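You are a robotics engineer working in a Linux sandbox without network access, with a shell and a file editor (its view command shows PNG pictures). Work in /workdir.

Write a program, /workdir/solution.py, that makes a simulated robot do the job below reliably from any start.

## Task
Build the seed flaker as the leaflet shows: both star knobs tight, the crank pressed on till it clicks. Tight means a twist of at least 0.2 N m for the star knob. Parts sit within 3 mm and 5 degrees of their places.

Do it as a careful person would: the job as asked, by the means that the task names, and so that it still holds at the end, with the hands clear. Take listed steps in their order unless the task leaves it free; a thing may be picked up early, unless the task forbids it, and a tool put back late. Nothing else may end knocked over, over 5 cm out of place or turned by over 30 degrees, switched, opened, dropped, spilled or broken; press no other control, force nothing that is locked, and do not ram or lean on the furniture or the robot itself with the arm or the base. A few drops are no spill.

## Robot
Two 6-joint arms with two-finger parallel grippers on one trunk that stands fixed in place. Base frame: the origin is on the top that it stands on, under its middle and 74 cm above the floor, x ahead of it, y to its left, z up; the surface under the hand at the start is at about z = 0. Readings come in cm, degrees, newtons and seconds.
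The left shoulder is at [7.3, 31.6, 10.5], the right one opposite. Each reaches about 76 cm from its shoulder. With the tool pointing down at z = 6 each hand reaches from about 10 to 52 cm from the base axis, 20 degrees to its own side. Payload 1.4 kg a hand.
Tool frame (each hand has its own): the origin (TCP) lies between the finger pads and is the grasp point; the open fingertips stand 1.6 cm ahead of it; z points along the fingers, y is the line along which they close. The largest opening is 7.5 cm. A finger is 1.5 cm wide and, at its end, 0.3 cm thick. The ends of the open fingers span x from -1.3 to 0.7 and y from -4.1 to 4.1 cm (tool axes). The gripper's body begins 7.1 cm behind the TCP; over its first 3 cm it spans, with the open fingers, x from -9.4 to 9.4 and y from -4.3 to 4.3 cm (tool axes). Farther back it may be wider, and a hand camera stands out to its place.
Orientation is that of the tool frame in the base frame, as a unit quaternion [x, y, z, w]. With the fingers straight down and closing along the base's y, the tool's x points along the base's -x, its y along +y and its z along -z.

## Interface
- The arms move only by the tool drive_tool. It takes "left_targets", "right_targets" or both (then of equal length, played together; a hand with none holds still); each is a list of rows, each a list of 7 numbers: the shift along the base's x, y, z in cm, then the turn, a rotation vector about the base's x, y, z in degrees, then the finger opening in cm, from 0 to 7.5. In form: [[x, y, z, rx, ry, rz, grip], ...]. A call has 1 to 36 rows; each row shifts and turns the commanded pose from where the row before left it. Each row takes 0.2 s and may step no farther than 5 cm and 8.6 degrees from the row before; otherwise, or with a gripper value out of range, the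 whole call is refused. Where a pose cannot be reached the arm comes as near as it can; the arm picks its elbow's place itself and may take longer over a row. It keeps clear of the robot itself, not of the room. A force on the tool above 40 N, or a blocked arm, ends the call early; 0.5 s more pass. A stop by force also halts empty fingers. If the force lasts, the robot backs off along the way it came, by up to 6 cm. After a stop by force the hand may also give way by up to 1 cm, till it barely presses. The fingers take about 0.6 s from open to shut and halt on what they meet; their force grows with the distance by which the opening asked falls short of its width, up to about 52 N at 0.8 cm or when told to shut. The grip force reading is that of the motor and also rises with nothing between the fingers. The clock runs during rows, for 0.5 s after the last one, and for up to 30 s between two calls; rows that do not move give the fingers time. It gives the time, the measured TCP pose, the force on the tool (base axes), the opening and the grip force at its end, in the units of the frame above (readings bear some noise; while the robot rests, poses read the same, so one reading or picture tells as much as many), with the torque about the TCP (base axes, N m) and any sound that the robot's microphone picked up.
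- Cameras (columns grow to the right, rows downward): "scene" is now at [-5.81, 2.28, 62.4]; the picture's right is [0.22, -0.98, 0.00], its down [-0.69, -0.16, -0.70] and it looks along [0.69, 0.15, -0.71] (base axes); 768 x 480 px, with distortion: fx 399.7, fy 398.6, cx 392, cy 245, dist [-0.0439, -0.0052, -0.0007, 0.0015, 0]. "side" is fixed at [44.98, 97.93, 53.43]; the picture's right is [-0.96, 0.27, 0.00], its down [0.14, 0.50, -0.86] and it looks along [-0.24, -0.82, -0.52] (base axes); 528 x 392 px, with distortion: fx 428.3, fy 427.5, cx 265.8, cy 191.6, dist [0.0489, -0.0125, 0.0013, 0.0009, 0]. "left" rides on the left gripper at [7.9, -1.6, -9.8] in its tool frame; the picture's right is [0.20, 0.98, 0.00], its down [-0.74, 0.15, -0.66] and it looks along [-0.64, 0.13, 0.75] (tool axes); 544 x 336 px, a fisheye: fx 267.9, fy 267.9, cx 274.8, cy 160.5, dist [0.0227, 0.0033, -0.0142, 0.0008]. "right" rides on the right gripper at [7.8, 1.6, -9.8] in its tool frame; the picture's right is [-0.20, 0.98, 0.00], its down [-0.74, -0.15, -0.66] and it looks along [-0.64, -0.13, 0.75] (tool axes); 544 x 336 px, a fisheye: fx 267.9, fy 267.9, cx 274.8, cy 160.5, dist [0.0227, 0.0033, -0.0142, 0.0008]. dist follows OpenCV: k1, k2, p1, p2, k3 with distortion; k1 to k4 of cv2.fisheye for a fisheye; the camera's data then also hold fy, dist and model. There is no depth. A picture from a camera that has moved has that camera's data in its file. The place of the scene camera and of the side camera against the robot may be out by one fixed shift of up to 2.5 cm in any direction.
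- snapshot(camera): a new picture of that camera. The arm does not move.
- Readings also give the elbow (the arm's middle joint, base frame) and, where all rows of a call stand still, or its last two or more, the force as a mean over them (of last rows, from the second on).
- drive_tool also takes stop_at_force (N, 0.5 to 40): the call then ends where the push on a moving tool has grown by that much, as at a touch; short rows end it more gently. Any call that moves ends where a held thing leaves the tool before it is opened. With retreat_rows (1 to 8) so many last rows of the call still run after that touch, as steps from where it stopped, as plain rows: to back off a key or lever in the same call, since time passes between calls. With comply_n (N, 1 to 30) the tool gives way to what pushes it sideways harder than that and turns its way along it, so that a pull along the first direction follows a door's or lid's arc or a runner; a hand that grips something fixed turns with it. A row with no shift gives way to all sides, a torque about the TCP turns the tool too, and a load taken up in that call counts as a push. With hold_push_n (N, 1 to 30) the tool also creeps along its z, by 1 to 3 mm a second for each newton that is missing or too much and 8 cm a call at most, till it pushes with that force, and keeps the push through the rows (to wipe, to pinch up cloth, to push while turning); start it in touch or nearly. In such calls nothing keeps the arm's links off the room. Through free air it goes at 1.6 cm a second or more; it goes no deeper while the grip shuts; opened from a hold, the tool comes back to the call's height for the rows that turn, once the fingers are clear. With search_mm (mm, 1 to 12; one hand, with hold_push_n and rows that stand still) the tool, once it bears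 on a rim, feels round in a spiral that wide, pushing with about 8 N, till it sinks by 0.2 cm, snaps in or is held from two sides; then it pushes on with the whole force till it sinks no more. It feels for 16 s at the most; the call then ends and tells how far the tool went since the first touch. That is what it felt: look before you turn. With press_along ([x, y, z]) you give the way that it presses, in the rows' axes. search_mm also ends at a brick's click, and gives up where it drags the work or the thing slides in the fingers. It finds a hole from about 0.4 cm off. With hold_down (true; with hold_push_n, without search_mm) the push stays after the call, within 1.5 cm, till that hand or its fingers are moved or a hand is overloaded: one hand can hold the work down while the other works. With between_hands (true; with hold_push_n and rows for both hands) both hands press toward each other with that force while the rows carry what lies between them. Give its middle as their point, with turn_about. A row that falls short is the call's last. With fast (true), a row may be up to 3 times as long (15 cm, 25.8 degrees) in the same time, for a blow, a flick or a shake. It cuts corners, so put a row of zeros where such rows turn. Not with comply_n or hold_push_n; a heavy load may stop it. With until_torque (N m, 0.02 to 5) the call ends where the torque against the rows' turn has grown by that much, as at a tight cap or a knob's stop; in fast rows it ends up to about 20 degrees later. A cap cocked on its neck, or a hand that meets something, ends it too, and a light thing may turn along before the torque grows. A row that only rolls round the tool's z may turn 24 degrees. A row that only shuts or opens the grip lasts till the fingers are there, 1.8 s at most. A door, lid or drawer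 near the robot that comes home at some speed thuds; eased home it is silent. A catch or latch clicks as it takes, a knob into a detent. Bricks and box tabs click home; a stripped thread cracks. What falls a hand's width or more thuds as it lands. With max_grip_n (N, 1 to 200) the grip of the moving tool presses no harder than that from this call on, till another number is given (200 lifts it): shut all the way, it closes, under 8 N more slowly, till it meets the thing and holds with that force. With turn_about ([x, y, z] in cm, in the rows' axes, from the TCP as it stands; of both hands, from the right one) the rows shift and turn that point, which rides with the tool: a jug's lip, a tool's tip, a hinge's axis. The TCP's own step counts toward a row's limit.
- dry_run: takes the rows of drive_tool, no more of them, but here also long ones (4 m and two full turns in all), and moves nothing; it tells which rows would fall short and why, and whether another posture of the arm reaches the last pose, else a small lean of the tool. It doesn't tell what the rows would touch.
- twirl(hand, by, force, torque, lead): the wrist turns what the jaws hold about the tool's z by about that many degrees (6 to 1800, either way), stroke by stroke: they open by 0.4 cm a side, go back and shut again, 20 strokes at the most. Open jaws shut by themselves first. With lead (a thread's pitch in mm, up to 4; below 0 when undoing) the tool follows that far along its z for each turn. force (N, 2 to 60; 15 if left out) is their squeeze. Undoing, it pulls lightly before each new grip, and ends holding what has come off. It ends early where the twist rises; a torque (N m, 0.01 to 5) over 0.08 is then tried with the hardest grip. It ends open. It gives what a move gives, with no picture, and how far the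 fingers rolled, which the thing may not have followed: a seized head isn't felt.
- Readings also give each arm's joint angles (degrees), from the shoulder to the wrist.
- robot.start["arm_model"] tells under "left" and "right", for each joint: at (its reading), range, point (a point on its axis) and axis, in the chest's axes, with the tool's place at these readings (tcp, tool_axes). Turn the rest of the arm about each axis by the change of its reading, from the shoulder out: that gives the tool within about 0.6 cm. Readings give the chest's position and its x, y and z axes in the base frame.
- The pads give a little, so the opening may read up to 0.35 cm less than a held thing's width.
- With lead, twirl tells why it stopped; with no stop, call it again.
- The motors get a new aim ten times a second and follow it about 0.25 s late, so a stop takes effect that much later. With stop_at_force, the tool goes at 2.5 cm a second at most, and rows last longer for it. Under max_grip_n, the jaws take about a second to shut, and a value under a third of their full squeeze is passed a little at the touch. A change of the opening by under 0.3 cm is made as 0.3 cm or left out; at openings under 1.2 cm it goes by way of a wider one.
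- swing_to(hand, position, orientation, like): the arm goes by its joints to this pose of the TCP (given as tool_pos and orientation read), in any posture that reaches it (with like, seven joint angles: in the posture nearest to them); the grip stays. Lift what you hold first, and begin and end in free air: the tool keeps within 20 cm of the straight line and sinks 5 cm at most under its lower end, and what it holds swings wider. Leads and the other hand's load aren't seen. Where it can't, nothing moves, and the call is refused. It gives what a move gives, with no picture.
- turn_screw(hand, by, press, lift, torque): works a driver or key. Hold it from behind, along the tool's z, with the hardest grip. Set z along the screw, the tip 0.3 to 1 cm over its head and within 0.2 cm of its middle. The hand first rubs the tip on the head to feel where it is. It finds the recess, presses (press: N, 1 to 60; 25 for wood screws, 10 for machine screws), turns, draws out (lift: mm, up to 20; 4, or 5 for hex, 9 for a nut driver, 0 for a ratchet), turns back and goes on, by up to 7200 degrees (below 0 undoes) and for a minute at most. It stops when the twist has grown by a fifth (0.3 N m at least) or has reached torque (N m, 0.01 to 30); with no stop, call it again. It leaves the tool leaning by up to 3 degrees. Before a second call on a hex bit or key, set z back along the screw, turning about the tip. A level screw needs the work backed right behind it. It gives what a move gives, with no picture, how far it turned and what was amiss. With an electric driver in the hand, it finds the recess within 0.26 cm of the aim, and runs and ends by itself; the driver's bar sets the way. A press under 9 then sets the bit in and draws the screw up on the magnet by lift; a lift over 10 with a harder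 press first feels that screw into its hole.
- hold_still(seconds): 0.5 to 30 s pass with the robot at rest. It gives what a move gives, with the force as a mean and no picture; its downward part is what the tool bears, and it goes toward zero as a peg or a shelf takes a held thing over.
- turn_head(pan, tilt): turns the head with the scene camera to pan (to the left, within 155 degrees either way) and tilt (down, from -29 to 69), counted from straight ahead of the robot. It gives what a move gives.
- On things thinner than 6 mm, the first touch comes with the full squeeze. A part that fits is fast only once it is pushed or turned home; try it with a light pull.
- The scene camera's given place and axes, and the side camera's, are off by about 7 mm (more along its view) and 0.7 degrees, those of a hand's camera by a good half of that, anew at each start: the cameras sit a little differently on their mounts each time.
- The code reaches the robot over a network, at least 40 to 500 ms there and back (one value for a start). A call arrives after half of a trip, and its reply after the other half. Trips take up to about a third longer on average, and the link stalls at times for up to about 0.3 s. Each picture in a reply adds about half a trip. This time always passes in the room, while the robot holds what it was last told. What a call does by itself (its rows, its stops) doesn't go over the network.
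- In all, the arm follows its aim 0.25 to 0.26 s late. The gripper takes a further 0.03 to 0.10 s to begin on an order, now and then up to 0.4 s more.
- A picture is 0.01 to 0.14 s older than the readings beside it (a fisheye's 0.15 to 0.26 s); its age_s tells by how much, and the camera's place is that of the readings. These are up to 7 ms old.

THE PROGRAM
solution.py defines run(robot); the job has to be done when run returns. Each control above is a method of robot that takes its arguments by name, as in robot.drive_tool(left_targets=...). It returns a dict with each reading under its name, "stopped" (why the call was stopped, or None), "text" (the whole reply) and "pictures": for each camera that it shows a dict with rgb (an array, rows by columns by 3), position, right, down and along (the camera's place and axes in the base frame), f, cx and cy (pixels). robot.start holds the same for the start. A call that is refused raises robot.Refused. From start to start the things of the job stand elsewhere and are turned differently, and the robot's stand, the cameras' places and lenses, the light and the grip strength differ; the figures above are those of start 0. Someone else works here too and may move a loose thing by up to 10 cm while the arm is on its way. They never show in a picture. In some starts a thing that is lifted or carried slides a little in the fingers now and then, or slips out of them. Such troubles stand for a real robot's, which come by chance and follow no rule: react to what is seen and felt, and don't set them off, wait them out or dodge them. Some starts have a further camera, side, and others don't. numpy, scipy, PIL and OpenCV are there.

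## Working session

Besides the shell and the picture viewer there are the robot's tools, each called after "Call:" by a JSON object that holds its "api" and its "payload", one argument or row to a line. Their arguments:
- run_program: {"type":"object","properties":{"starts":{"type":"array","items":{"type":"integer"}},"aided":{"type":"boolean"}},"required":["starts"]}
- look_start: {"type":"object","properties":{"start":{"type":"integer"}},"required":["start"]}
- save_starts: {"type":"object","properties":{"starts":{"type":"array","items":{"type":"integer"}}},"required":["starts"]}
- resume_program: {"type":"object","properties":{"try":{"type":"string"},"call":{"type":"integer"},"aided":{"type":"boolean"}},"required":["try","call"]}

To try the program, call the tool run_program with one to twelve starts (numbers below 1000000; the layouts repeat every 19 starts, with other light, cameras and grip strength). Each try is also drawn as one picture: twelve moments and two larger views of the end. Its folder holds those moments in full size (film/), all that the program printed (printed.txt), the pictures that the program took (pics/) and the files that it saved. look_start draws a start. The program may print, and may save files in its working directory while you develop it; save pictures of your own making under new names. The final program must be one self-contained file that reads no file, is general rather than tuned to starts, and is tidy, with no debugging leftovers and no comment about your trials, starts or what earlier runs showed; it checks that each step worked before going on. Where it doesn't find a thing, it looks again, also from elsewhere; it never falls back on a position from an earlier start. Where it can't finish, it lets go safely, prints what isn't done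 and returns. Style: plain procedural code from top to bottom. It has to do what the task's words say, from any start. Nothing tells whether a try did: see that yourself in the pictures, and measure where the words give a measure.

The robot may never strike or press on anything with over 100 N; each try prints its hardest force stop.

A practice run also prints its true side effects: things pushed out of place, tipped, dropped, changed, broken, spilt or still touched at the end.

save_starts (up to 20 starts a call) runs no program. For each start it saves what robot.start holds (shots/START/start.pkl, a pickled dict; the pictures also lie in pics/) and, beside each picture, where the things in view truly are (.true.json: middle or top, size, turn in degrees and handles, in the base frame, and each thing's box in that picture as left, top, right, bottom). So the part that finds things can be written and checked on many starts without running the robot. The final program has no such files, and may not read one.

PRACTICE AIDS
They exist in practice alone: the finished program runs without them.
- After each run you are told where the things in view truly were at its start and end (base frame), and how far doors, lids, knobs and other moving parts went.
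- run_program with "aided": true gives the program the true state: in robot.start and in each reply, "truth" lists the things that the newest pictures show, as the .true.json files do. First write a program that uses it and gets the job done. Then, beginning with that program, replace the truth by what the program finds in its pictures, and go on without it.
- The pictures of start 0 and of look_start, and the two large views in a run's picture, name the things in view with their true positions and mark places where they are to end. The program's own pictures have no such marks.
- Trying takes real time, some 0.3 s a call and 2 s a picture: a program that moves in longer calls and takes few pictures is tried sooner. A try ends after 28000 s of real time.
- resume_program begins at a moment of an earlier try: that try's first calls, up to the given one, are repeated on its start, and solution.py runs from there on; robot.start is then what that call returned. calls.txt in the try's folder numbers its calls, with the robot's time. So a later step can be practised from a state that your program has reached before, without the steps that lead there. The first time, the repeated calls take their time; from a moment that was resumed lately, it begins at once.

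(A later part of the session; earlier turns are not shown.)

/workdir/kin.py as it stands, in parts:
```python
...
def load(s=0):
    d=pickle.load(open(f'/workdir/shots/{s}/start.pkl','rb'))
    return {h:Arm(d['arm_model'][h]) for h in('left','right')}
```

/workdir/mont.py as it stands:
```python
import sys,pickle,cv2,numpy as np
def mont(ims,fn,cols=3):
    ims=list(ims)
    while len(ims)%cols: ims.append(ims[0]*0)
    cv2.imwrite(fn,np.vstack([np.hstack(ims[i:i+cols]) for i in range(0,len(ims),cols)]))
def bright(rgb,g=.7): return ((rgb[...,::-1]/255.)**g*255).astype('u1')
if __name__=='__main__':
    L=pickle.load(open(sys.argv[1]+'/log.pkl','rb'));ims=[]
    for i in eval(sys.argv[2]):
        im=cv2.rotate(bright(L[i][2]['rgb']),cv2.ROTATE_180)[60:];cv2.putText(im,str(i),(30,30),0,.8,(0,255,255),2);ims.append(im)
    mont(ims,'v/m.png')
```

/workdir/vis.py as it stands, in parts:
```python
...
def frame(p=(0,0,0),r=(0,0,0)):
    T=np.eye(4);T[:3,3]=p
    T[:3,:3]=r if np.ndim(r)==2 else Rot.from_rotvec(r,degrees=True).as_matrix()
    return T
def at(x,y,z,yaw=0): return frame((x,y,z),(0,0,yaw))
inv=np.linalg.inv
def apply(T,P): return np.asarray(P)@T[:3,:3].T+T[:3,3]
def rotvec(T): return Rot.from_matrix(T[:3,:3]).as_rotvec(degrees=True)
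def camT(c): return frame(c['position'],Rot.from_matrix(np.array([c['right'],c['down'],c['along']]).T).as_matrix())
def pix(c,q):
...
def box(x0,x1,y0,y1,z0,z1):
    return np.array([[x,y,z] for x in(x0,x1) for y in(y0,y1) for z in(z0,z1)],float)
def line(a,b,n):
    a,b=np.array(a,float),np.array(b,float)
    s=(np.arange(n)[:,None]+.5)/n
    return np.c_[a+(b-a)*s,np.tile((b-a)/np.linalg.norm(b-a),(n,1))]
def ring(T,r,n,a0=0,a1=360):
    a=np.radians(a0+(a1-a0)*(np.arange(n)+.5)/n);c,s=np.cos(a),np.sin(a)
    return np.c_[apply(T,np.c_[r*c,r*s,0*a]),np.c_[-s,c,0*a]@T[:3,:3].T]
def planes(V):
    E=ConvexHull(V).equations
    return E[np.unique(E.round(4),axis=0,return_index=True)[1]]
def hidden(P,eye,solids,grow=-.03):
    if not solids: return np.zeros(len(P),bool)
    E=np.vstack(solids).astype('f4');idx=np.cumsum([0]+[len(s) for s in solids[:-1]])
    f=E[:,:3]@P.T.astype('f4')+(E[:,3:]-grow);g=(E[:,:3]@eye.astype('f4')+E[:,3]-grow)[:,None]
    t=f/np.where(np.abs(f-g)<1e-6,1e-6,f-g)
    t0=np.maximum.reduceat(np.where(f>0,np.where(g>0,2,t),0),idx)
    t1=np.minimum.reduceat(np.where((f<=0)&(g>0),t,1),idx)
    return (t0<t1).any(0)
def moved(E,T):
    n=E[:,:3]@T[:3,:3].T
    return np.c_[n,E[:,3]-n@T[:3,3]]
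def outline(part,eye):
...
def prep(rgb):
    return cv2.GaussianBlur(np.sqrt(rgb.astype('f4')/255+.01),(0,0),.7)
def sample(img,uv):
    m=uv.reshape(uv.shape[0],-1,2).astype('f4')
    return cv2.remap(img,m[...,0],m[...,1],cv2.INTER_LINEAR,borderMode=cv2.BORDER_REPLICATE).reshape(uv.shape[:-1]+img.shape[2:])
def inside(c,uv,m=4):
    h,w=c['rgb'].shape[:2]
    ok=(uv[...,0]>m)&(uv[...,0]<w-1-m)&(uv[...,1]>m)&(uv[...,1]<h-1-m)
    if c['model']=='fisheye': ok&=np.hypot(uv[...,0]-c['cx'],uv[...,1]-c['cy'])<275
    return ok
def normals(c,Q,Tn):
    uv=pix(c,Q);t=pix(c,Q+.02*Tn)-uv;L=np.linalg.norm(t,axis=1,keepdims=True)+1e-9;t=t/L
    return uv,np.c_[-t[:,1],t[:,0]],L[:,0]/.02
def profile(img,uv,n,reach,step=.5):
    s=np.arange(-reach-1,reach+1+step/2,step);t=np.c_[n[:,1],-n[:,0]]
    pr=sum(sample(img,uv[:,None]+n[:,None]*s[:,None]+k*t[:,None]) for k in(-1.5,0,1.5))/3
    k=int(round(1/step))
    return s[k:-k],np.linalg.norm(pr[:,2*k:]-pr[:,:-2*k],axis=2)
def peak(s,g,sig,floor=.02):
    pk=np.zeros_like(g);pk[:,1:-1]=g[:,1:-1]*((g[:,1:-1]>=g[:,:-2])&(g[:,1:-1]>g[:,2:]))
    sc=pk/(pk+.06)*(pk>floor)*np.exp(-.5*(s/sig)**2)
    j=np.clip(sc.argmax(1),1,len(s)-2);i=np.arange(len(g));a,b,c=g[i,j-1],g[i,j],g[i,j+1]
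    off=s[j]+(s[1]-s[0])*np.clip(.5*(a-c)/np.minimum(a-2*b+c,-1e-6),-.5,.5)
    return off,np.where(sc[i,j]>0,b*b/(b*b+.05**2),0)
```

```bash
cd /workdir; cat > models.py <<'EOF'
from vis import *
ALONG_X=frame(r=(0,90,0)); ALONG_Y=frame(r=(-90,0,0))
def new(): return dict(edges=np.zeros((0,6)),solids=[],cones=[])
def add(p,*e): p['edges']=np.vstack([p['edges'],*e])
def path(p,pts,ns,close=True):
    for i,n in enumerate(ns):
        if n: add(p,line(pts[i],pts[(i+1)%len(pts)],n))
def prism(p,poly,vec,ns,nv):
    poly=np.array(poly,float)
    path(p,poly,ns);path(p,poly+vec,ns)
    for q,n in zip(poly,nv):
        if n: add(p,line(q,q+vec,n))
def cuboid(p,x0,x1,y0,y1,z0,z1,n,solid=True):
    prism(p,[(x0,y0,z0),(x1,y0,z0),(x1,y1,z0),(x0,y1,z0)],(0,0,z1-z0),[n[0],n[1]]*2,[n[2]]*4)
    if solid: p['solids'].append(planes(box(x0,x1,y0,y1,z0,z1)))
def lathe(p,T,prof,nr,nl,solid=True):
    a=np.arange(16)*np.pi/8;u=np.c_[np.cos(a),np.sin(a)]
    for (z,r),n in zip(prof,nr):
        if n: add(p,ring(T@at(0,0,z),r,n))
    for (z0,r0),(z1,r1),n in zip(prof,prof[1:],nl):
        if n: p['cones'].append((T,z0,r0,z1,r1,n))
        if solid: p['solids'].append(planes(apply(T,np.vstack([np.c_[u*r0,0*a+z0],np.c_[u*r1,0*a+z1]]))))
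def rounded(p,a,b,r,z0,z1,n,solid=True):
    for z in(z0,z1):
        for s in(-1,1):
            add(p,line((r-a,s*b,z),(a-r,s*b,z),n),line((s*a,r-b,z),(s*a,b-r,z),n))
        for k,(sx,sy) in enumerate(((1,1),(-1,1),(-1,-1),(1,-1))): add(p,ring(at(sx*(a-r),sy*(b-r),z),r,2,90*k,90*k+90))
    if solid:
        c=r*.6;p['solids'].append(planes(np.vstack([box(c-a,a-c,-b,b,z0,z1),box(-a,a,c-b,b-c,z0,z1)])))
def foot(d):
    p=new();rounded(p,d['fa'],d['fb'],d['fr'],0,d['fh'],24)
    for s in(-1,1):
        x0,x1=s*d['sx']-d['sw'],s*d['sx']+d['sw']
        path(p,[(x0,-d['sl'],d['fh']),(x1,-d['sl'],d['fh']),(x1,d['sl'],d['fh']),(x0,d['sl'],d['fh'])],[4,20,4,20])
    return p
def footin(d):
    p=foot(d);p['solids']=[planes(box(-7.4,7.4,s*d['sl'],s*6.4,0,d['fh'])) for s in(-1,1)]+[planes(box(x0,x1,-6.4,6.4,0,d['fh'])) for x0,x1 in((-7.4,-d['sx']-d['sw']),(d['sw']-d['sx'],d['sx']-d['sw']),(d['sx']+d['sw'],7.4))]
    for s in(-1,1):
        x0,x1=s*d['sx']-d['sw'],s*d['sx']+d['sw']
        path(p,[(x0,-d['sl'],d['sz']),(x1,-d['sl'],d['sz']),(x1,d['sl'],d['sz']),(x0,d['sl'],d['sz'])],[4,20,4,20])
    return p
def side(d):
    # grooves on the +x face
    p=new();t,w,h=d['t'],d['w'],d['h'];n0,n1,nz=d['ny']-d['nw'],d['ny']+d['nw'],d['nz'];g0,g1,gx,gz=d['gy']-d['gw'],d['gy']+d['gw'],d['gx'],d['gz']
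    cuboid(p,-t,t,-n0,n0,nz,h,(3,4,8))
    path(p,[(-t,-w,0),(t,-w,0),(t,w,0),(-t,w,0)],[3,18,3,18])
    p['edges']=p['edges'][p['edges'][:,2]!=nz]
    p['solids'].append(planes(box(-t,t,-w,w,0,gz)));p['solids'].append(planes(box(-t,t,-g0,g0,gz-1,nz)))
    for s in(-1,1):
        path(p,[(-t,s*n1,h),(t,s*n1,h),(t,s*g0,h),(gx,s*g0,h),(gx,s*g1,h),(t,s*g1,h),(t,s*w,h),(-t,s*w,h)],[3,3,1,1,1,1,3,6])
        path(p,[(-t,s*n0,nz),(t,s*n0,nz),(t,s*n1,nz),(-t,s*n1,nz)],[2,2,2,2])
        for x in(-t,t): add(p,line((x,s*w,0),(x,s*w,h),24),line((x,s*n1,nz),(x,s*n1,h),8))
        add(p,line((t,s*g0,gz),(t,s*g0,h),12),line((t,s*g1,gz),(t,s*g1,h),12),line((t,s*g0,gz),(t,s*g1,gz),2))
        p['solids']+=[planes(box(-t,t,s*n1,s*g0,gz,h)),planes(box(-t,gx,s*n1,s*w,gz-1,h)),planes(box(-t,t,s*g1,s*w,gz-1,h))]
    lathe(p,np.eye(4),[(h,d['pr']),(d['ph'],d['pr'])],[0,6],[5])
    return p
def panel(d):
    p=new();cuboid(p,-3.7,3.7,-.2,.2,0,6,(16,1,14));return p
def block(d):
    p=new();a,b,c,e,h=d['ba'],d['bb'],d['bc'],d['be'],3
    H=[(-a,-b),(-c,-b),(-c,-e),(c,-e),(c,-b),(a,-b)];H+=[(-x,-y) for x,y in H]
    prism(p,[(x,y,0) for x,y in H],(0,0,h),[1,1,4,1,1,5]*2,[8,6,0,0,6,8]*2)
    p['solids']+=[planes(box(-a,a,-e,e,0,h)),planes(box(-a,-c,-b,b,0,h)),planes(box(c,a,-b,b,0,h))]
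    return p
def top(d):
    p=new();rounded(p,d['ta'],d['tb'],d['tr'],0,1,18)
    add(p,ring(at(0,0,1),d['th'],28))
    for s in(-1,1): add(p,ring(at(s*d['tx'],0,1),d['ts'],10))
    return p
def roller(d,long):
    p=new();L=d['rl'];r=d['rs']
    lathe(p,ALONG_X,[(-L,d['rr']),(L,d['rr'])],[28,28],[14])
    lathe(p,ALONG_X,[(-5.2,r),(-L,r)],[10,0],[5]);lathe(p,ALONG_X,[(L,r),(8 if long else 5.2,r)],[0,10],[12 if long else 5])
    return p
def knob(d):
    p=new();lathe(p,np.eye(4),[(d['kz'],d['kr']),(1.6,d['kr'])],[20,28],[3]);add(p,ring(at(0,0,1.6),d['kh'],10));return p
def lid(d):
    p=new();lathe(p,np.eye(4),[(d['l0'],3.7),(d['l1'],3.7)],[40,40],[1]);lathe(p,np.eye(4),[(d['l1'],d['lr']),(3.4,d['lr'])],[0,16],[5]);return p
def hopper(d):
    p=new();lathe(p,np.eye(4),[(0,d['h0']),(d['hz1'],d['h1']),(d['hz2'],d['h2']),(7,d['h3'])],[20,0,0,44],[7,7,5]);add(p,ring(at(0,0,7),d['h4'],40));return p
def drawer(d):
    # origin: bottom of the front plate's back face
    p=new();a,L,h,t=d['da'],d['dl'],d['dh'],d['dt']
    cuboid(p,-4,4,-d['dp'],0,0,3.6,(18,2,9))
    path(p,[(-a,0,h),(-a,L,h),(a,L,h),(a,0,h)],[18,14,18,0]);path(p,[(-a,0,0),(-a,L,0),(a,L,0),(a,0,0)],[18,14,18,0])
    path(p,[(t-a,.4,h),(t-a,L-t,h),(a-t,L-t,h),(a-t,.4,h)],[16,12,16,0])
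    add(p,line((-a,L,0),(-a,L,h),8),line((a,L,0),(a,L,h),8));p['solids'].append(planes(box(-a,a,0,L,0,h)))
    lathe(p,at(0,0,d['dz'])@ALONG_Y,[(d['dl']-11.8,d['dr']),(-d['dp'],d['dq'])],[14,0],[4])
    return p
def crank(d):
    # origin: mouth of the bore, x along the bore, arm towards +y
    p=new()
    lathe(p,ALONG_X,[(0,d['cr']),(d['c1'],d['cr'])],[20,20],[5]);add(p,ring(ALONG_X,d['cb'],10))
    prism(p,[(d['c1'],0,-d['cw']),(d['c2'],0,-d['cw']),(d['c2'],0,d['cw']),(d['c1'],0,d['cw'])],(0,d['cl'],0),[0]*4,[14]*4)
    p['solids'].append(planes(box(d['c1'],d['c2'],-.8,d['cl']+.6,-d['cw'],d['cw'])))
    lathe(p,at(0,d['cl'],0)@ALONG_X,[(d['c2']+.1,d['cg0']),(d['c3']-1.2,d['cg']),(d['c3'],d['cg1'])],[0,0,14],[5,3])
    return p
def finger(d):
    p=new();V={k:np.array([d[k+'x'],d.get(k+'y',0),d[k+'z']]) for k in('A','B','C','D','E','K','S')}
    add(p,line(V['A'],V['D'],30),line(V['B'],V['C'],30),line(V['A'],V['B'],5),line(V['E'],V['K'],14),line(V['K'],V['S'],20))
    p['solids']=[planes(np.array([V['A'],V['B'],V['C'],V['D'],V['E'],V['K']])),planes(np.array([V['K'],V['S'],V['C'],V['D']]))]
    return p
D0=dict(fa=7.5,fb=6.5,fr=1.,fh=2.6,sx=4.,sw=.76,sl=4.86,sz=1.,t=.7,w=4.8,h=11.2,ny=1.7,nw=.5,nz=7.6,gy=3.9,gw=.25,gx=.25,gz=5.2,pr=.3,ph=13.2,
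 ba=1.05,bb=.8,bc=.75,be=.45,ta=5.2,tb=4.8,tr=.5,th=1.8,tx=4.,ts=.4,rl=3.,rs=.4,rr=1.6,kz=.5,kr=1.33,kh=.3,l0=.6,l1=1.3,lr=1.,
 h0=1.6,h1=1.8,h2=3.3,h3=3.45,h4=3.2,hz1=2.6,hz2=5.2,da=3.1,dl=9.,dh=3.3,dt=.35,dp=.7,dz=1.8,dr=.75,dq=.55,
 cr=.9,c1=1.4,c2=1.9,cw=.7,cl=6.,cb=.4,c3=5.,cg=1.,cg0=.75,cg1=.8,
 Ax=.6,Az=1.6,Bx=-.5,Bz=1.7,Cx=-4.4,Cz=-3.4,Dx=.9,Dz=-5.3,Ex=.6,Ey=.22,Ez=1.5,Kx=.7,Ky=.55,Kz=-1.2,Sx=0.,Sy=2.6,Sz=-4.3)
MAKE=dict(foot=footin,side=side,panel=panel,block=block,top=top,long=lambda d:roller(d,1),short=lambda d:roller(d,0),knob=knob,lid=lid,hopper=hopper,drawer=drawer,crank=crank,finger=finger)
def fingerT(g,s):
    T=at(0,s*g/2,0);T[1,1]=s;return T
EOF
cat > ba.py <<'EOF'
from models import *
import pickle,json,os
from mont import mont,bright
np.set_printoptions(precision=3,suppress=True,linewidth=160)
def used(kind,d):
    class Tr(dict):
        def __getitem__(s,k): s.u.add(k);return dict.__getitem__(s,k)
        def get(s,k,v): return s[k] if k in s else v
    t=Tr(d);t.u=set();MAKE[kind](t);return t.u
def twist(x): return frame(x[:3],x[3:])
def ba(d,views,cams,objs,free,sigs,draw=None):
    """views: dict(c,img,cam,objs=[(obj index or (kind,T))],mask); cams: dict(T,T0,sig,pivot); objs: dict(kind,T,T0,sig)"""
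    d0=dict(d);kinds={o['kind'] for o in objs};U={k:sorted(used(k,d)&set(free)) for k in kinds};ix={k:i for i,k in enumerate(free)};nf=len(free)
    N=nf+6*len(cams)+6*len(objs)
    for sig in sigs:
        M={k:MAKE[k](d) for k in kinds};dM={k:{u:MAKE[k]({**d,u:d[u]+.01}) for u in U[k]} for k in kinds}
        H=np.zeros((N,N));b=np.zeros(N);rs=[]
        for v in views:
            C=cams[v['cam']]['T'];c=v['c'];Ci=inv(C);piv=C@at(0,0,13)
            sol=[moved(s,objs[i]['T']) for i in v['objs'] for s in M[objs[i]['kind']]['solids']]+v.get('extra',[])
            v['draw']=[];allp=[]
            for i in v['objs']:
                o=objs[i];T=Ci@o['T'];eye=apply(inv(T),[0,0,0]);E=outline(M[o['kind']],eye)
                uv,n,sc=normals(c,apply(T,E[:,:3]),E[:,3:]@T[:3,:3].T)
                ok=inside(c,uv)&(sc>3)&(np.linalg.norm(E[:,:3]-eye,axis=1)>1)&(np.linalg.norm(E[:,:3]-eye,axis=1)<v.get('far',40))
                if 'mask' in v: ok&=sample(v['mask'],uv[None])[0]==0
                if ok.sum()==0: continue
                ok[ok]=~hidden(apply(o['T'],E[ok,:3]),C[:3,3],sol)
                if ok.sum()==0: continue
                E,uv,n=E[ok],uv[ok],n[ok]
                s,g=profile(v['img'],uv,n,max(3,int(2.5*sig)));off,w=peak(s,g,sig)
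                w=w/(1+(off/(sig*.6))**2);rs+=list(off[w>.3]);v['draw'].append((uv,off,w))
                P=E[:,:3];Q=apply(T,P);cols=[];Jm=[]
                def dd(Q2,h): return ((pix(c,Q2)-uv)*n).sum(1)/h
                for u in U[o['kind']]: cols.append(ix[u]);Jm.append(dd(apply(T,outline(dM[o['kind']][u],eye)[ok,:3]),.01))
                for k in range(6):
                    X=twist(np.eye(6)[k]*.01)
                    cols.append(nf+6*v['cam']+k);Jm.append(dd(apply(inv(X)@T,P),.01))
                    cols.append(nf+6*len(cams)+6*i+k);Jm.append(dd(apply(T@X,P),.01))
                Jm=np.array(Jm).T;H[np.ix_(cols,cols)]+=Jm.T@(Jm*w[:,None])/sig**2;b[cols]+=Jm.T@(w*off)/sig**2
        for k in free: H[ix[k],ix[k]]+=1/.3**2;b[ix[k]]+=(d0[k]-d[k])/.3**2
        for j,o in enumerate(cams+objs):
            X=inv(o['T'])@o['T0'];e=np.r_[X[:3,3],rotvec(X)];sl=nf+6*j+np.arange(6);H[sl,sl]+=1/np.array(o['sig'])**2;b[sl]+=e/np.array(o['sig'])**2
        x=np.linalg.solve(H,b)
        for k in free: d[k]+=x[ix[k]]
        for j,o in enumerate(cams+objs): o['T']=o['T']@twist(x[nf+6*j:nf+6*j+6])
    print('n',len(rs),'mad',np.median(np.abs(rs)))
    sd=np.sqrt(np.diag(np.linalg.inv(H)))
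    print(' '.join(f'{k}={d[k]:.3f}({sd[ix[k]]*1000:.0f})' for k in free))
def show(v,z=1,crop=None):
    im=cv2.resize(bright(v['c']['rgb']),None,fx=z,fy=z,interpolation=cv2.INTER_CUBIC)
    for uv,off,w in v['draw']:
        for p,o,k in zip(uv,off,w): cv2.circle(im,tuple(((p+.5)*z*8-4).astype(int)),5*z//2+3,(0,255,0) if k>.3 and abs(o)<1 else (255,0,255),-1,cv2.LINE_AA,3)
    return cv2.rotate(im,cv2.ROTATE_180)
def toolT(o,h): return frame(o[h+'_tool_pos'],Rot.from_quat(o[h+'_orientation']).as_matrix())
EOF
cat > ba_f.py <<'EOF'
from ba import *
d=dict(D0);views=[];cams=[];objs=[];oi={}
def fo(g):
    if g not in oi:
        oi[g]=[len(objs),len(objs)+1]
        for s in(-1,1): objs.append(dict(kind='finger',T=fingerT(g,s),T0=fingerT(g,s),sig=[1e-4]*6))
    return oi[g]
from scipy.optimize import minimize
def coarse(c,img,T0,g):
    m=finger(d);best=None;rng=np.random.default_rng(0)
    gx=cv2.GaussianBlur(img.mean(2),(0,0),1.2)
    E=np.vstack([np.c_[apply(fingerT(g,s),m['edges'][:,:3]),m['edges'][:,3:]*[1,s,1]] for s in(-1,1)])
    E=E[~hidden(E[:,:3],T0[:3,3],[moved(q,fingerT(g,s)) for s in(-1,1) for q in m['solids']])]
    Ti=inv(T0);Q=apply(Ti,E[:,:3]);uv,n,_=normals(c,Q,E[:,3:]@Ti[:3,:3].T)
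    G=np.stack(np.meshgrid(np.arange(-1,1.01,.08),np.arange(-1,1.01,.08),np.arange(-1.4,1.41,.14)),-1).reshape(-1,3)
    U=pix(c,Q[None]-G[:,None]);sc=np.minimum(np.abs(sample(gx,U+1.5*n)-sample(gx,U-1.5*n)),.08).mean(1)
    return T0@at(*G[sc.argmax()])
L=pickle.load(open('runs/005_start0/log.pkl','rb'))
for s in range(19):
    o=pickle.load(open(f'shots/{s}/start.pkl','rb'))
    for h in('left','right'):
        c=o['pictures'][h];T0=inv(toolT(o,h))@camT(c);img=prep(c['rgb'])
        if s==0:
            for hh,oo,cc in L[:12]:
                if hh==h and oo[h+'_grip_width']>0: views.append(dict(c=cc,img=prep(cc['rgb']),cam=len(cams),objs=fo(oo[h+'_grip_width'])))
        views.append(dict(c=c,img=img,cam=len(cams),objs=fo(7.5)))
        cams.append(dict(T=coarse(c,img,T0,7.5),T0=T0,sig=[.35,.35,.5,.5,.5,.5]))
free=[k for k in d if k[0].isupper() and k not in('Dz','Cz','Ez','Sz','Kz')]
ba(d,views,cams,objs,free,[3,3,2,2,1.5,1.5,1,1,1,1,1,1])
X=np.array([np.r_[(inv(c['T0'])@c['T'])[:3,3],rotvec(inv(c['T0'])@c['T'])] for c in cams]);print(X[:4],X.mean(0),X.std(0))
pickle.dump((d,cams[0]['T'],cams[1]['T']),open('fing.pkl','wb'))
mont([show(views[i],2)[120:520,200:900] for i in(0,3,8,12,13,20)],'v/m.png',2)
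EOF
time python3 ba_f.py
```

```text
n 6349 mad 0.19727033376693726
Ax=0.398(59) Az=1.721(34) Bx=-0.795(61) Bz=1.613(35) Cx=-4.304(62) Dx=1.077(56) Ex=0.552(60) Ey=0.282(14) Kx=0.669(58) Ky=0.663(10) Sx=0.878(59) Sy=1.721(22)
[[ 0.016  0.331 -0.226  0.38  -1.24   0.029]
 [-0.278  0.111 -0.486  0.783  0.623  0.177]
 [ 0.339  0.08   0.299  0.1   -0.16  -0.155]
 [ 0.044 -0.066  0.301 -0.351  0.403  0.237]] [ 0.049  0.033  0.056  0.1   -0.15   0.115] [0.25  0.209 0.607 0.303 0.512 0.293]
real	0m17.760s
user	0m15.355s
sys	0m3.101s
```

View /workdir/v/m.png

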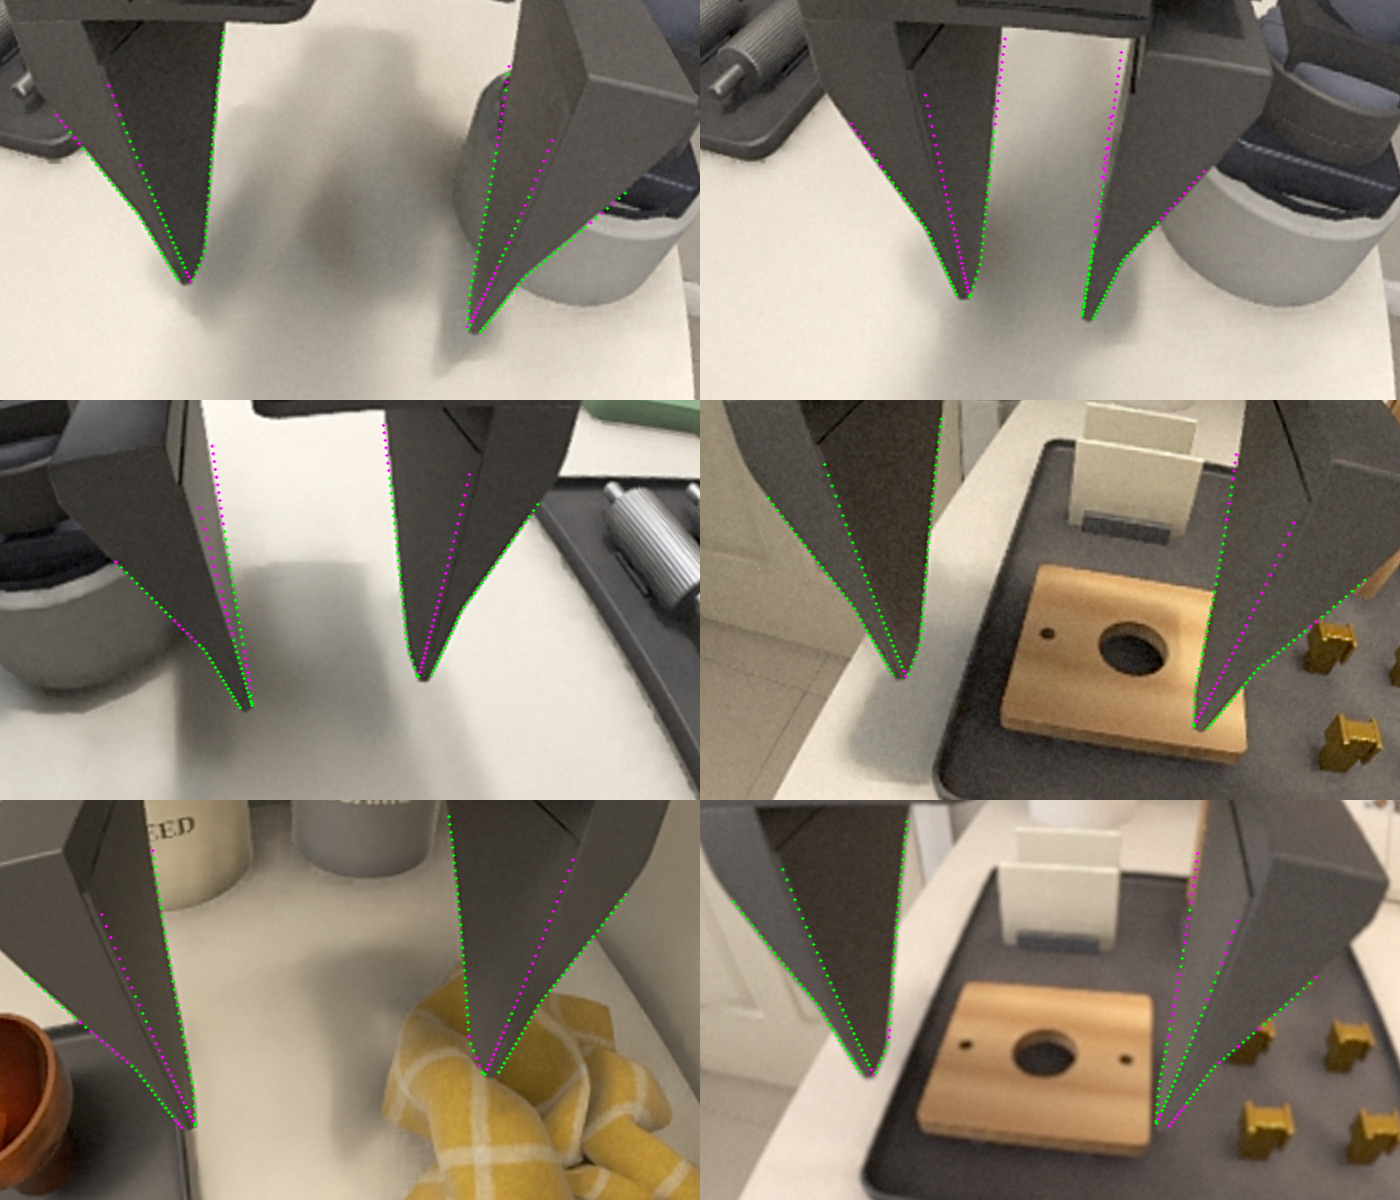

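```bash
cd /workdir; sed -i 's/Ax=.6,Az=1.6,Bx=-.5,Bz=1.7,Cx=-4.4,Cz=-3.4,Dx=.9,Dz=-5.3,Ex=.6,Ey=.22,Ez=1.5,Kx=.7,Ky=.55,Kz=-1.2,Sx=0.,Sy=2.6,Sz=-4.3/Ax=.4,Ay=0,By=0,Az=1.7,Bx=-.8,Bz=1.6,Cx=-4.3,Cy=.2,Cz=-3.4,Dx=1.,Dy=.25,Dz=-5.3,Ex=.5,Ey=.28,Ez=1.5,Kx=.7,Ky=.66,Kz=-1.2,Sx=.9,Sy=1.75,Sz=-4.3/' models.py; python3 ba_f.py
cat > ba_p.py <<'EOF'
from ba import *
df,ML,MR=pickle.load(open('fing.pkl','rb'));d={**D0,**{k:v for k,v in df.items() if k[0].isupper()}}
L=pickle.load(open('runs/004_start0/log.pkl','rb'))
S=[('foot',40.7,20.4,0,85),('side',44.5,45.5,.4,-90),('side',44.5,39,.4,90),('panel',42,55.2,.4,-90),('panel',47.5,55.2,.4,-90),('block',33,44,.4,-90),('block',29.7,40.4,.4,-91),('block',33,38.2,.4,-90),('block',27,38.2,.4,-90),('top',30.5,54.5,1.4,-90),
 ('long',26.5,-3,2,-90),('short',33.2,-3,2,-90),('lid',34.8,-22,.4,0),('hopper',49.7,-21.7,.4,0),('drawer',40.9,-11,.4,-90),('knob',26,-17.5,.4,0),('knob',26,-23.5,.4,0),('crank',40.5,1.5,1.3,-90)]
sg=lambda k:[.5,.5,.2,3,3,3] if k in('crank',) else [.3,.3,.02,.1,.1,.5] if k in('drawer','knob') else [.05,.05,.05,2,2,.5] if k=='hopper' else [.04,.04,.02,.1,.1,.4]
objs=[dict(kind=k,T=at(*p),T0=at(*p),sig=sg(k)) for k,*p in S]
M={k:MAKE[k](d) for k in MAKE}
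def fmask(c,Mt,g):
    m=np.zeros(c['rgb'].shape[:2],'u1');Ti=inv(Mt)
    A=[[.6,0,1.8],[-.9,0,1.7],[.6,.3,1.7],[.7,.7,-1.2],[-2.8,0,-1.2]];B=[[.7,0,-1.2],[.7,.7,-1.2],[-2.8,0,-1.2],[-6.3,.1,-6],[1.1,.1,-6.5],[1.1,2.7,-6.5],[.9,1.9,-4.3],[-2,3.2,-6]]
    for s in(-1,1):
        for V in(A,B): cv2.fillConvexPoly(m,cv2.convexHull(pix(c,apply(Ti@fingerT(g,s),V)).astype('i4')),255)
    m[255:]=255
    return cv2.dilate(m,np.ones((9,9)))
def coarse(c,img,C,mask):
    sol=[moved(s,o['T']) for o in objs for s in M[o['kind']]['solids']];E=[]
    for o in objs:
        e=outline(M[o['kind']],apply(inv(o['T']),C[:3,3]));E.append(np.c_[apply(o['T'],e[:,:3]),e[:,3:]@o['T'][:3,:3].T])
    E=np.vstack(E);r=np.linalg.norm(E[:,:3]-C[:3,3],axis=1);E=E[(r>1)&(r<35)];E=E[~hidden(E[:,:3],C[:3,3],sol)]
    g=cv2.GaussianBlur(img,(0,0),1.5);rng=np.random.default_rng(0)
    Ci=inv(C);Q=apply(Ci,E[:,:3]);uv,n,_=normals(c,Q,E[:,3:]@Ci[:3,:3].T);ok=inside(c,uv,-10);Q,n=Q[ok],n[ok];k=rng.permutation(len(Q))[:300];Q,n=Q[k],n[k]
    def score(G):
        R=Rot.from_rotvec(G[:,3:],degrees=True).as_matrix();U=pix(c,np.einsum('gnj,gjk->gnk',Q[None]-G[:,None,:3],R))
        return (np.minimum(np.linalg.norm(sample(g,U+2*n)-sample(g,U-2*n),axis=2),.2)*inside(c,U)*(sample(mask,U)==0)).mean(1)
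    G=np.stack(np.meshgrid(0,0,0,np.arange(-8,8,.5),np.arange(-8,8,.5),np.arange(-6,6.1,2)),-1).reshape(-1,6);s=score(G);G=G[np.argsort(-s)[:20]]
    for k in range(14):
        X=rng.normal(size=(500,6))*[.4,.4,.4,.3,.3,1]*.85**k;X[:,3]+=X[:,1]/18*57;X[:,4]-=X[:,0]/18*57
        G=np.vstack([G,G[rng.integers(len(G),size=500)]+X]);s=score(G);G=G[np.argsort(-s)[:20]]
    return C@twist(G[0])
views=[];cams=[]
for h,o,c in L:
    Mt=ML if h=='left' else MR;C=toolT(o,h)@Mt;img=prep(c['rgb']);mask=fmask(c,Mt,7.5)
    views.append(dict(c=c,img=img,cam=len(cams),objs=range(len(objs)),mask=mask,far=30,h=h,Mt=Mt,o=o))
    cams.append(dict(T=coarse(c,img,C,mask),T0=C,sig=[2,2,2,8,8,8]))
pickle.dump((d,views,cams,objs),open('ba0.pkl','wb'))
ba(d,views,cams,objs,[],[3,2,2])
mont([show(views[i])[60:] for i in(0,5,8,12,16,20,27,29,30,33,36,41)],'v/m.png',3)
EOF
time python3 ba_p.py
```

```text
n 7141 mad 0.14331984519958496
Ax=0.563(60) Ay=-0.029(7) By=-0.050(8) Az=1.474(37) Bx=-0.643(64) Bz=1.256(39) Cx=-4.870(69) Cy=0.212(8) Dx=0.664(58) Dy=0.327(8) Ex=0.634(61) Ey=0.277(15) Kx=0.635(58) Ky=0.758(10) Sx=0.655(59) Sy=2.034(22)
[[-0.167  0.246 -0.409  0.024 -0.441  0.271]
 [-0.217 -0.051 -0.731  0.047  0.333 -0.138]
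 [ 0.248  0.093  0.091  0.039  0.269  0.073]
 [ 0.141 -0.069  0.082 -0.465 -0.039 -0.136]] [ 0.007  0.024 -0.122 -0.02   0.048  0.039] [0.232 0.218 0.56  0.217 0.249 0.216]
n 15139 mad 0.4415217489004135

real	0m44.019s
user	0m49.469s
sys	0m4.370s
```

View /workdir/v/m.png

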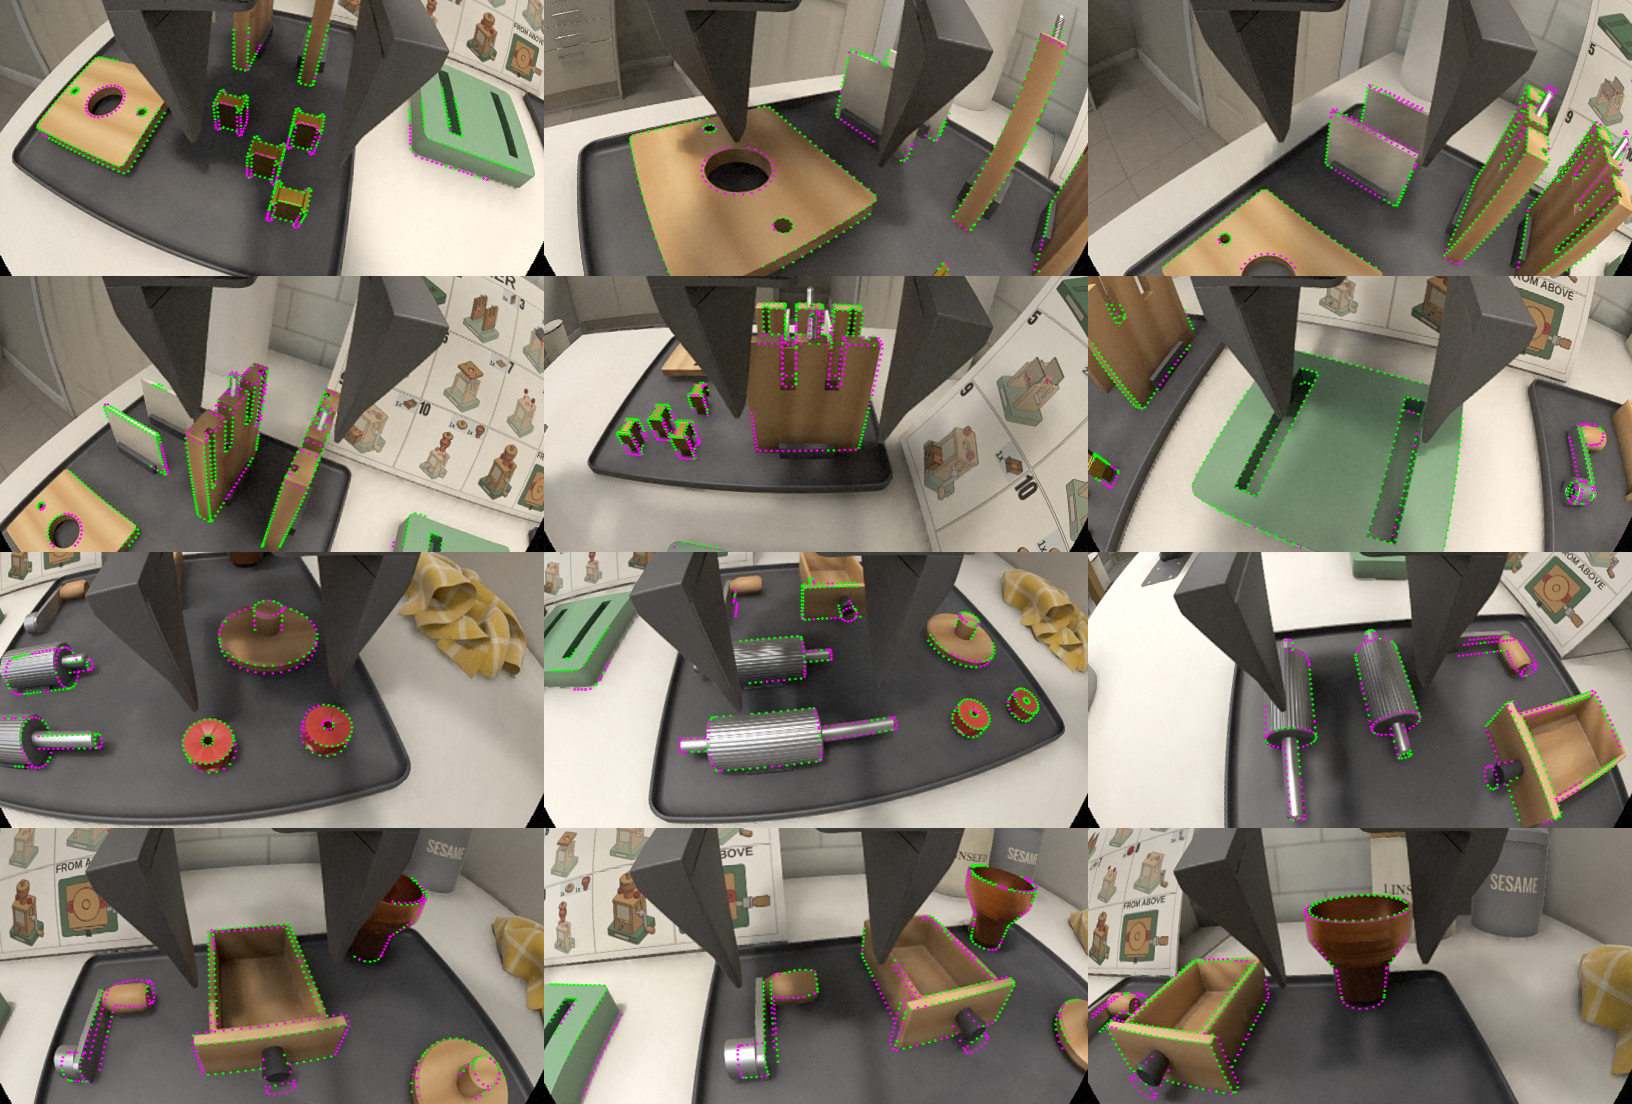

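```bash
cd /workdir; cat > ba_q.py <<'EOF'
from ba import *
d,views,cams,objs=pickle.load(open('ba0.pkl','rb'))
d.update(h=11.0,th=1.6,dl=9.4,da=3.15,h0=1.45,h1=1.9,hz1=3,hz2=5,nz=7.2,cl=6,c3=4.7,c1=1.4,c2=1.8)
objs[14]['T']=objs[14]['T0']=at(40.8,-11,.4,-90)
objs[17]['T']=objs[17]['T0']=at(40.5,1.9,1.3,-90)
ba(d,views,cams,objs,[],[3,2,2])
free=[k for k in d if k[0].islower() and k not in('fa','fb','fh','w','ta','tb','ph')]
ba(d,views,cams,objs,free,[3,3,3,2,2,2,2,1.5,1.5,1.5,1,1,1,1,.8,.8])
for o in objs: print(o['kind'],o['T'][:3,3],rotvec(o['T']))
pickle.dump((d,views,cams,objs),open('ba1.pkl','wb'))
for v,c in zip(views,cams):
    Tt=c['T']@inv(v['Mt']);Tr=toolT(v['o'],v['h']);print(v['h'][0],Tr[:3,3].round(0),(Tt[:3,3]-Tr[:3,3]).round(2),rotvec(Tt@inv(Tr)).round(1))
mont([show(views[i],2)[y:y+400,x:x+540] for i,x,y in((2,300,250),(12,250,230),(16,330,120),(20,250,250),(27,300,200),(30,230,200),(33,330,250),(36,230,270),(41,280,170))],'v/m.png',3)
EOF
time python3 ba_q.py
```

```text
n 15162 mad 0.44713993184268475

n 13297 mad 0.1950387805700302
fr=0.851(41) sx=4.011(4) sw=0.757(3) sl=4.875(7) sz=1.017(15) t=0.692(2) h=11.494(8) ny=1.651(5) nw=0.549(4) nz=7.520(15) gy=3.934(7) gw=0.263(6) gx=0.245(14) gz=5.486(24) pr=0.209(7) ba=1.033(3) bb=0.780(3) bc=0.773(5) be=0.487(4) tr=0.441(33) th=1.642(4) tx=4.001(8) ts=0.351(5) rl=3.126(7) rs=0.414(5) rr=1.586(3) kz=0.489(14) kr=1.321(5) kh=0.278(8) l0=0.690(16) l1=1.203(13) lr=0.916(8) h0=1.572(18) h1=2.124(31) h2=3.568(18) h3=3.514(13) h4=3.502(14) hz1=2.935(63) hz2=5.095(40) da=3.210(5) dl=9.561(13) dh=3.357(11) dt=0.351(6) dp=0.626(9) dz=2.027(13) dr=0.593(7) dq=0.653(17) cr=1.118(8) c1=1.723(21) c2=1.736(22) cw=0.809(7) cl=5.624(22) cb=0.495(18) c3=5.261(28) cg=1.068(19) cg0=0.895(24) cg1=0.726(14)
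foot [40.739 20.291  0.003] [-0.043  0.065 85.31 ]
side [44.55  45.516  0.394] [ -0.109  -0.006 -90.031]
side [44.53  38.978  0.424] [-0.089  0.164 89.806]
panel [42.036 55.275  0.398] [  0.025  -0.032 -89.913]
panel [47.513 55.248  0.396] [ -0.006  -0.008 -90.08 ]
block [32.985 44.009  0.373] [  0.053  -0.044 -90.041]
block [29.644 40.374  0.39 ] [  0.051  -0.021 -90.915]
block [32.981 38.202  0.377] [  0.076  -0.035 -90.057]
block [26.949 38.21   0.411] [  0.03    0.001 -90.05 ]
top [30.474 54.539  1.437] [ -0.014   0.077 -89.985]
long [26.487 -2.977  2.016] [  0.059   0.059 -89.729]
short [33.211 -2.986  1.996] [  0.056   0.056 -89.722]
lid [ 34.782 -22.041   0.42 ] [ 0.028 -0.045 -0.   ]
hopper [ 49.722 -21.749   0.449] [ 0.279 -0.209 -0.   ]
drawer [ 40.783 -10.999   0.343] [  0.03   -0.069 -90.23 ]
knob [ 26.013 -17.509   0.407] [-0.007 -0.013  0.   ]
knob [ 25.986 -24.044   0.402] [-0.003 -0.012 -0.   ]
crank [40.496  2.357  1.524] [ -2.202   0.496 -91.355]
l [28. 41.  7.] [ 0.29 -0.66  0.04] [-4.8  0.6  3.2]
l [30. 41.  6.] [ 0.29 -0.78 -0.15] [-5.1  0.6  1.7]
l [30. 43.  6.] [ 0.47 -0.8  -0.05] [-5.  -0.1  1.9]
l [30. 41.  6.] [ 0.71 -0.6   0.33] [-4.5 -0.3  2.8]
l [33. 54.  6.] [ 0.67 -0.66  0.09] [-4.7 -1.1  3. ]
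l [33. 54.  5.] [ 0.58 -0.78 -0.33] [-5.2 -1.   1.1]
l [32. 50.  9.] [ 0.29 -0.64 -0.06] [-5.1 -0.4  2.7]
l [37. 55.  6.] [ 0.4  -0.73 -0.15] [-5.5 -0.7  1.2]
l [37. 55. 11.] [ 0.26 -0.54 -0.1 ] [-5.3 -1.1  2.3]
l [44. 55. 10.] [ 0.17 -0.38 -0.32] [-4.9 -0.4  1.7]
l [37. 52. 16.] [ 0.32 -0.7  -0.2 ] [-5.3 -0.4  1.7]
l [44. 43. 18.] [-0.02 -0.26 -0.13] [-5.1  0.8  1.7]
l [41. 42. 16.] [ 0.02 -0.33 -0.07] [-5.1  0.9  2.3]
l [37. 42. 12.] [ 0.09 -0.6  -0.11] [-5.1  0.8  2. ]
l [36. 42.  9.] [ 0.16 -0.64  0.  ] [-5.   0.6  2.2]
l [36. 30. 11.] [ 0.02 -0.21  0.13] [-4.4  2.2  2.8]
l [44. 33. 12.] [ 0.09 -0.25 -0.01] [-4.5  1.6  2.5]
l [44. 32.  9.] [0.59 1.31 0.  ] [11.  -2.7  0.1]
l [44. 31. 13.] [-0.04  0.01 -0.16] [-4.5  1.9  2.6]
l [40. 20. 13.] [-0.02  0.26  0.21] [-3.3  3.4  3.2]
l [41. 20.  6.] [-0.05  0.05  0.27] [-3.2  3.2  3. ]
l [43. 17.  5.] [0.08 0.35 0.23] [-3.3  2.8  3.1]
l [42. 18.  5.] [-0.31  0.54 -0.26] [-2.7  3.5  3.4]
l [36. 20.  6.] [-0.25  0.01 -0.38] [-3.2  3.4  1.2]
l [30. 30. 15.] [ 0.28 -0.6   0.29] [-3.7  3.4  3.1]
r [ 36. -22.   9.] [ 0.1  -0.28  0.1 ] [-2.1  0.3  1.6]
r [ 35. -21.   6.] [-0.03 -0.37 -0.18] [-2.4 -0.2  0.5]
r [ 28. -20.   5.] [ 0.16 -0.47  0.03] [-1.6 -0.4  1.5]
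r [ 28. -20.   5.] [ 0.09 -0.45 -0.18] [-2.4 -0.6  0.5]
r [27. -5.  6.] [ 0.47 -0.42 -0.11] [-2.4 -1.5  1.6]
r [30. -5.  7.] [ 0.49 -0.22  0.18] [-2.1 -1.1  1.4]
r [27. -8.  6.] [ 0.25 -0.32 -0.13] [-1.9 -1.5  0.9]
r [26. -4.  6.] [ 0.41 -0.51 -0.1 ] [-2.6 -1.9  0.6]
r [ 43. -11.   7.] [ 0.1  -0.15  0.08] [-2.6 -0.4  1.3]
r [ 43. -11.   6.] [-0.28 -0.52  0.37] [-3.  -2.  -0.5]
r [ 39. -11.   6.] [ 0.12 -0.38 -0.13] [-2.6 -0.7  0.6]
r [43. -2.  6.] [ 0.29 -0.19 -0.04] [-3.  -0.3  0.8]
r [42. -3.  4.] [ 0.26 -0.13 -0.14] [-2.1 -1.   1.4]
r [42. -1.  5.] [ 0.24 -0.41 -0.23] [-2.6 -1.   0.7]
r [ 42. -15.  12.] [ 0.05 -0.12  0.05] [-2.4 -0.   1.5]
r [ 48. -21.  12.] [-0.18 -0.09  0.24] [-2.9  0.2  0.8]
r [ 45. -21.   7.] [-0.04 -0.38 -0.1 ] [-2.7  0.2  0.5]
real	0m29.883s
user	0m43.184s
sys	0m0.569s
```

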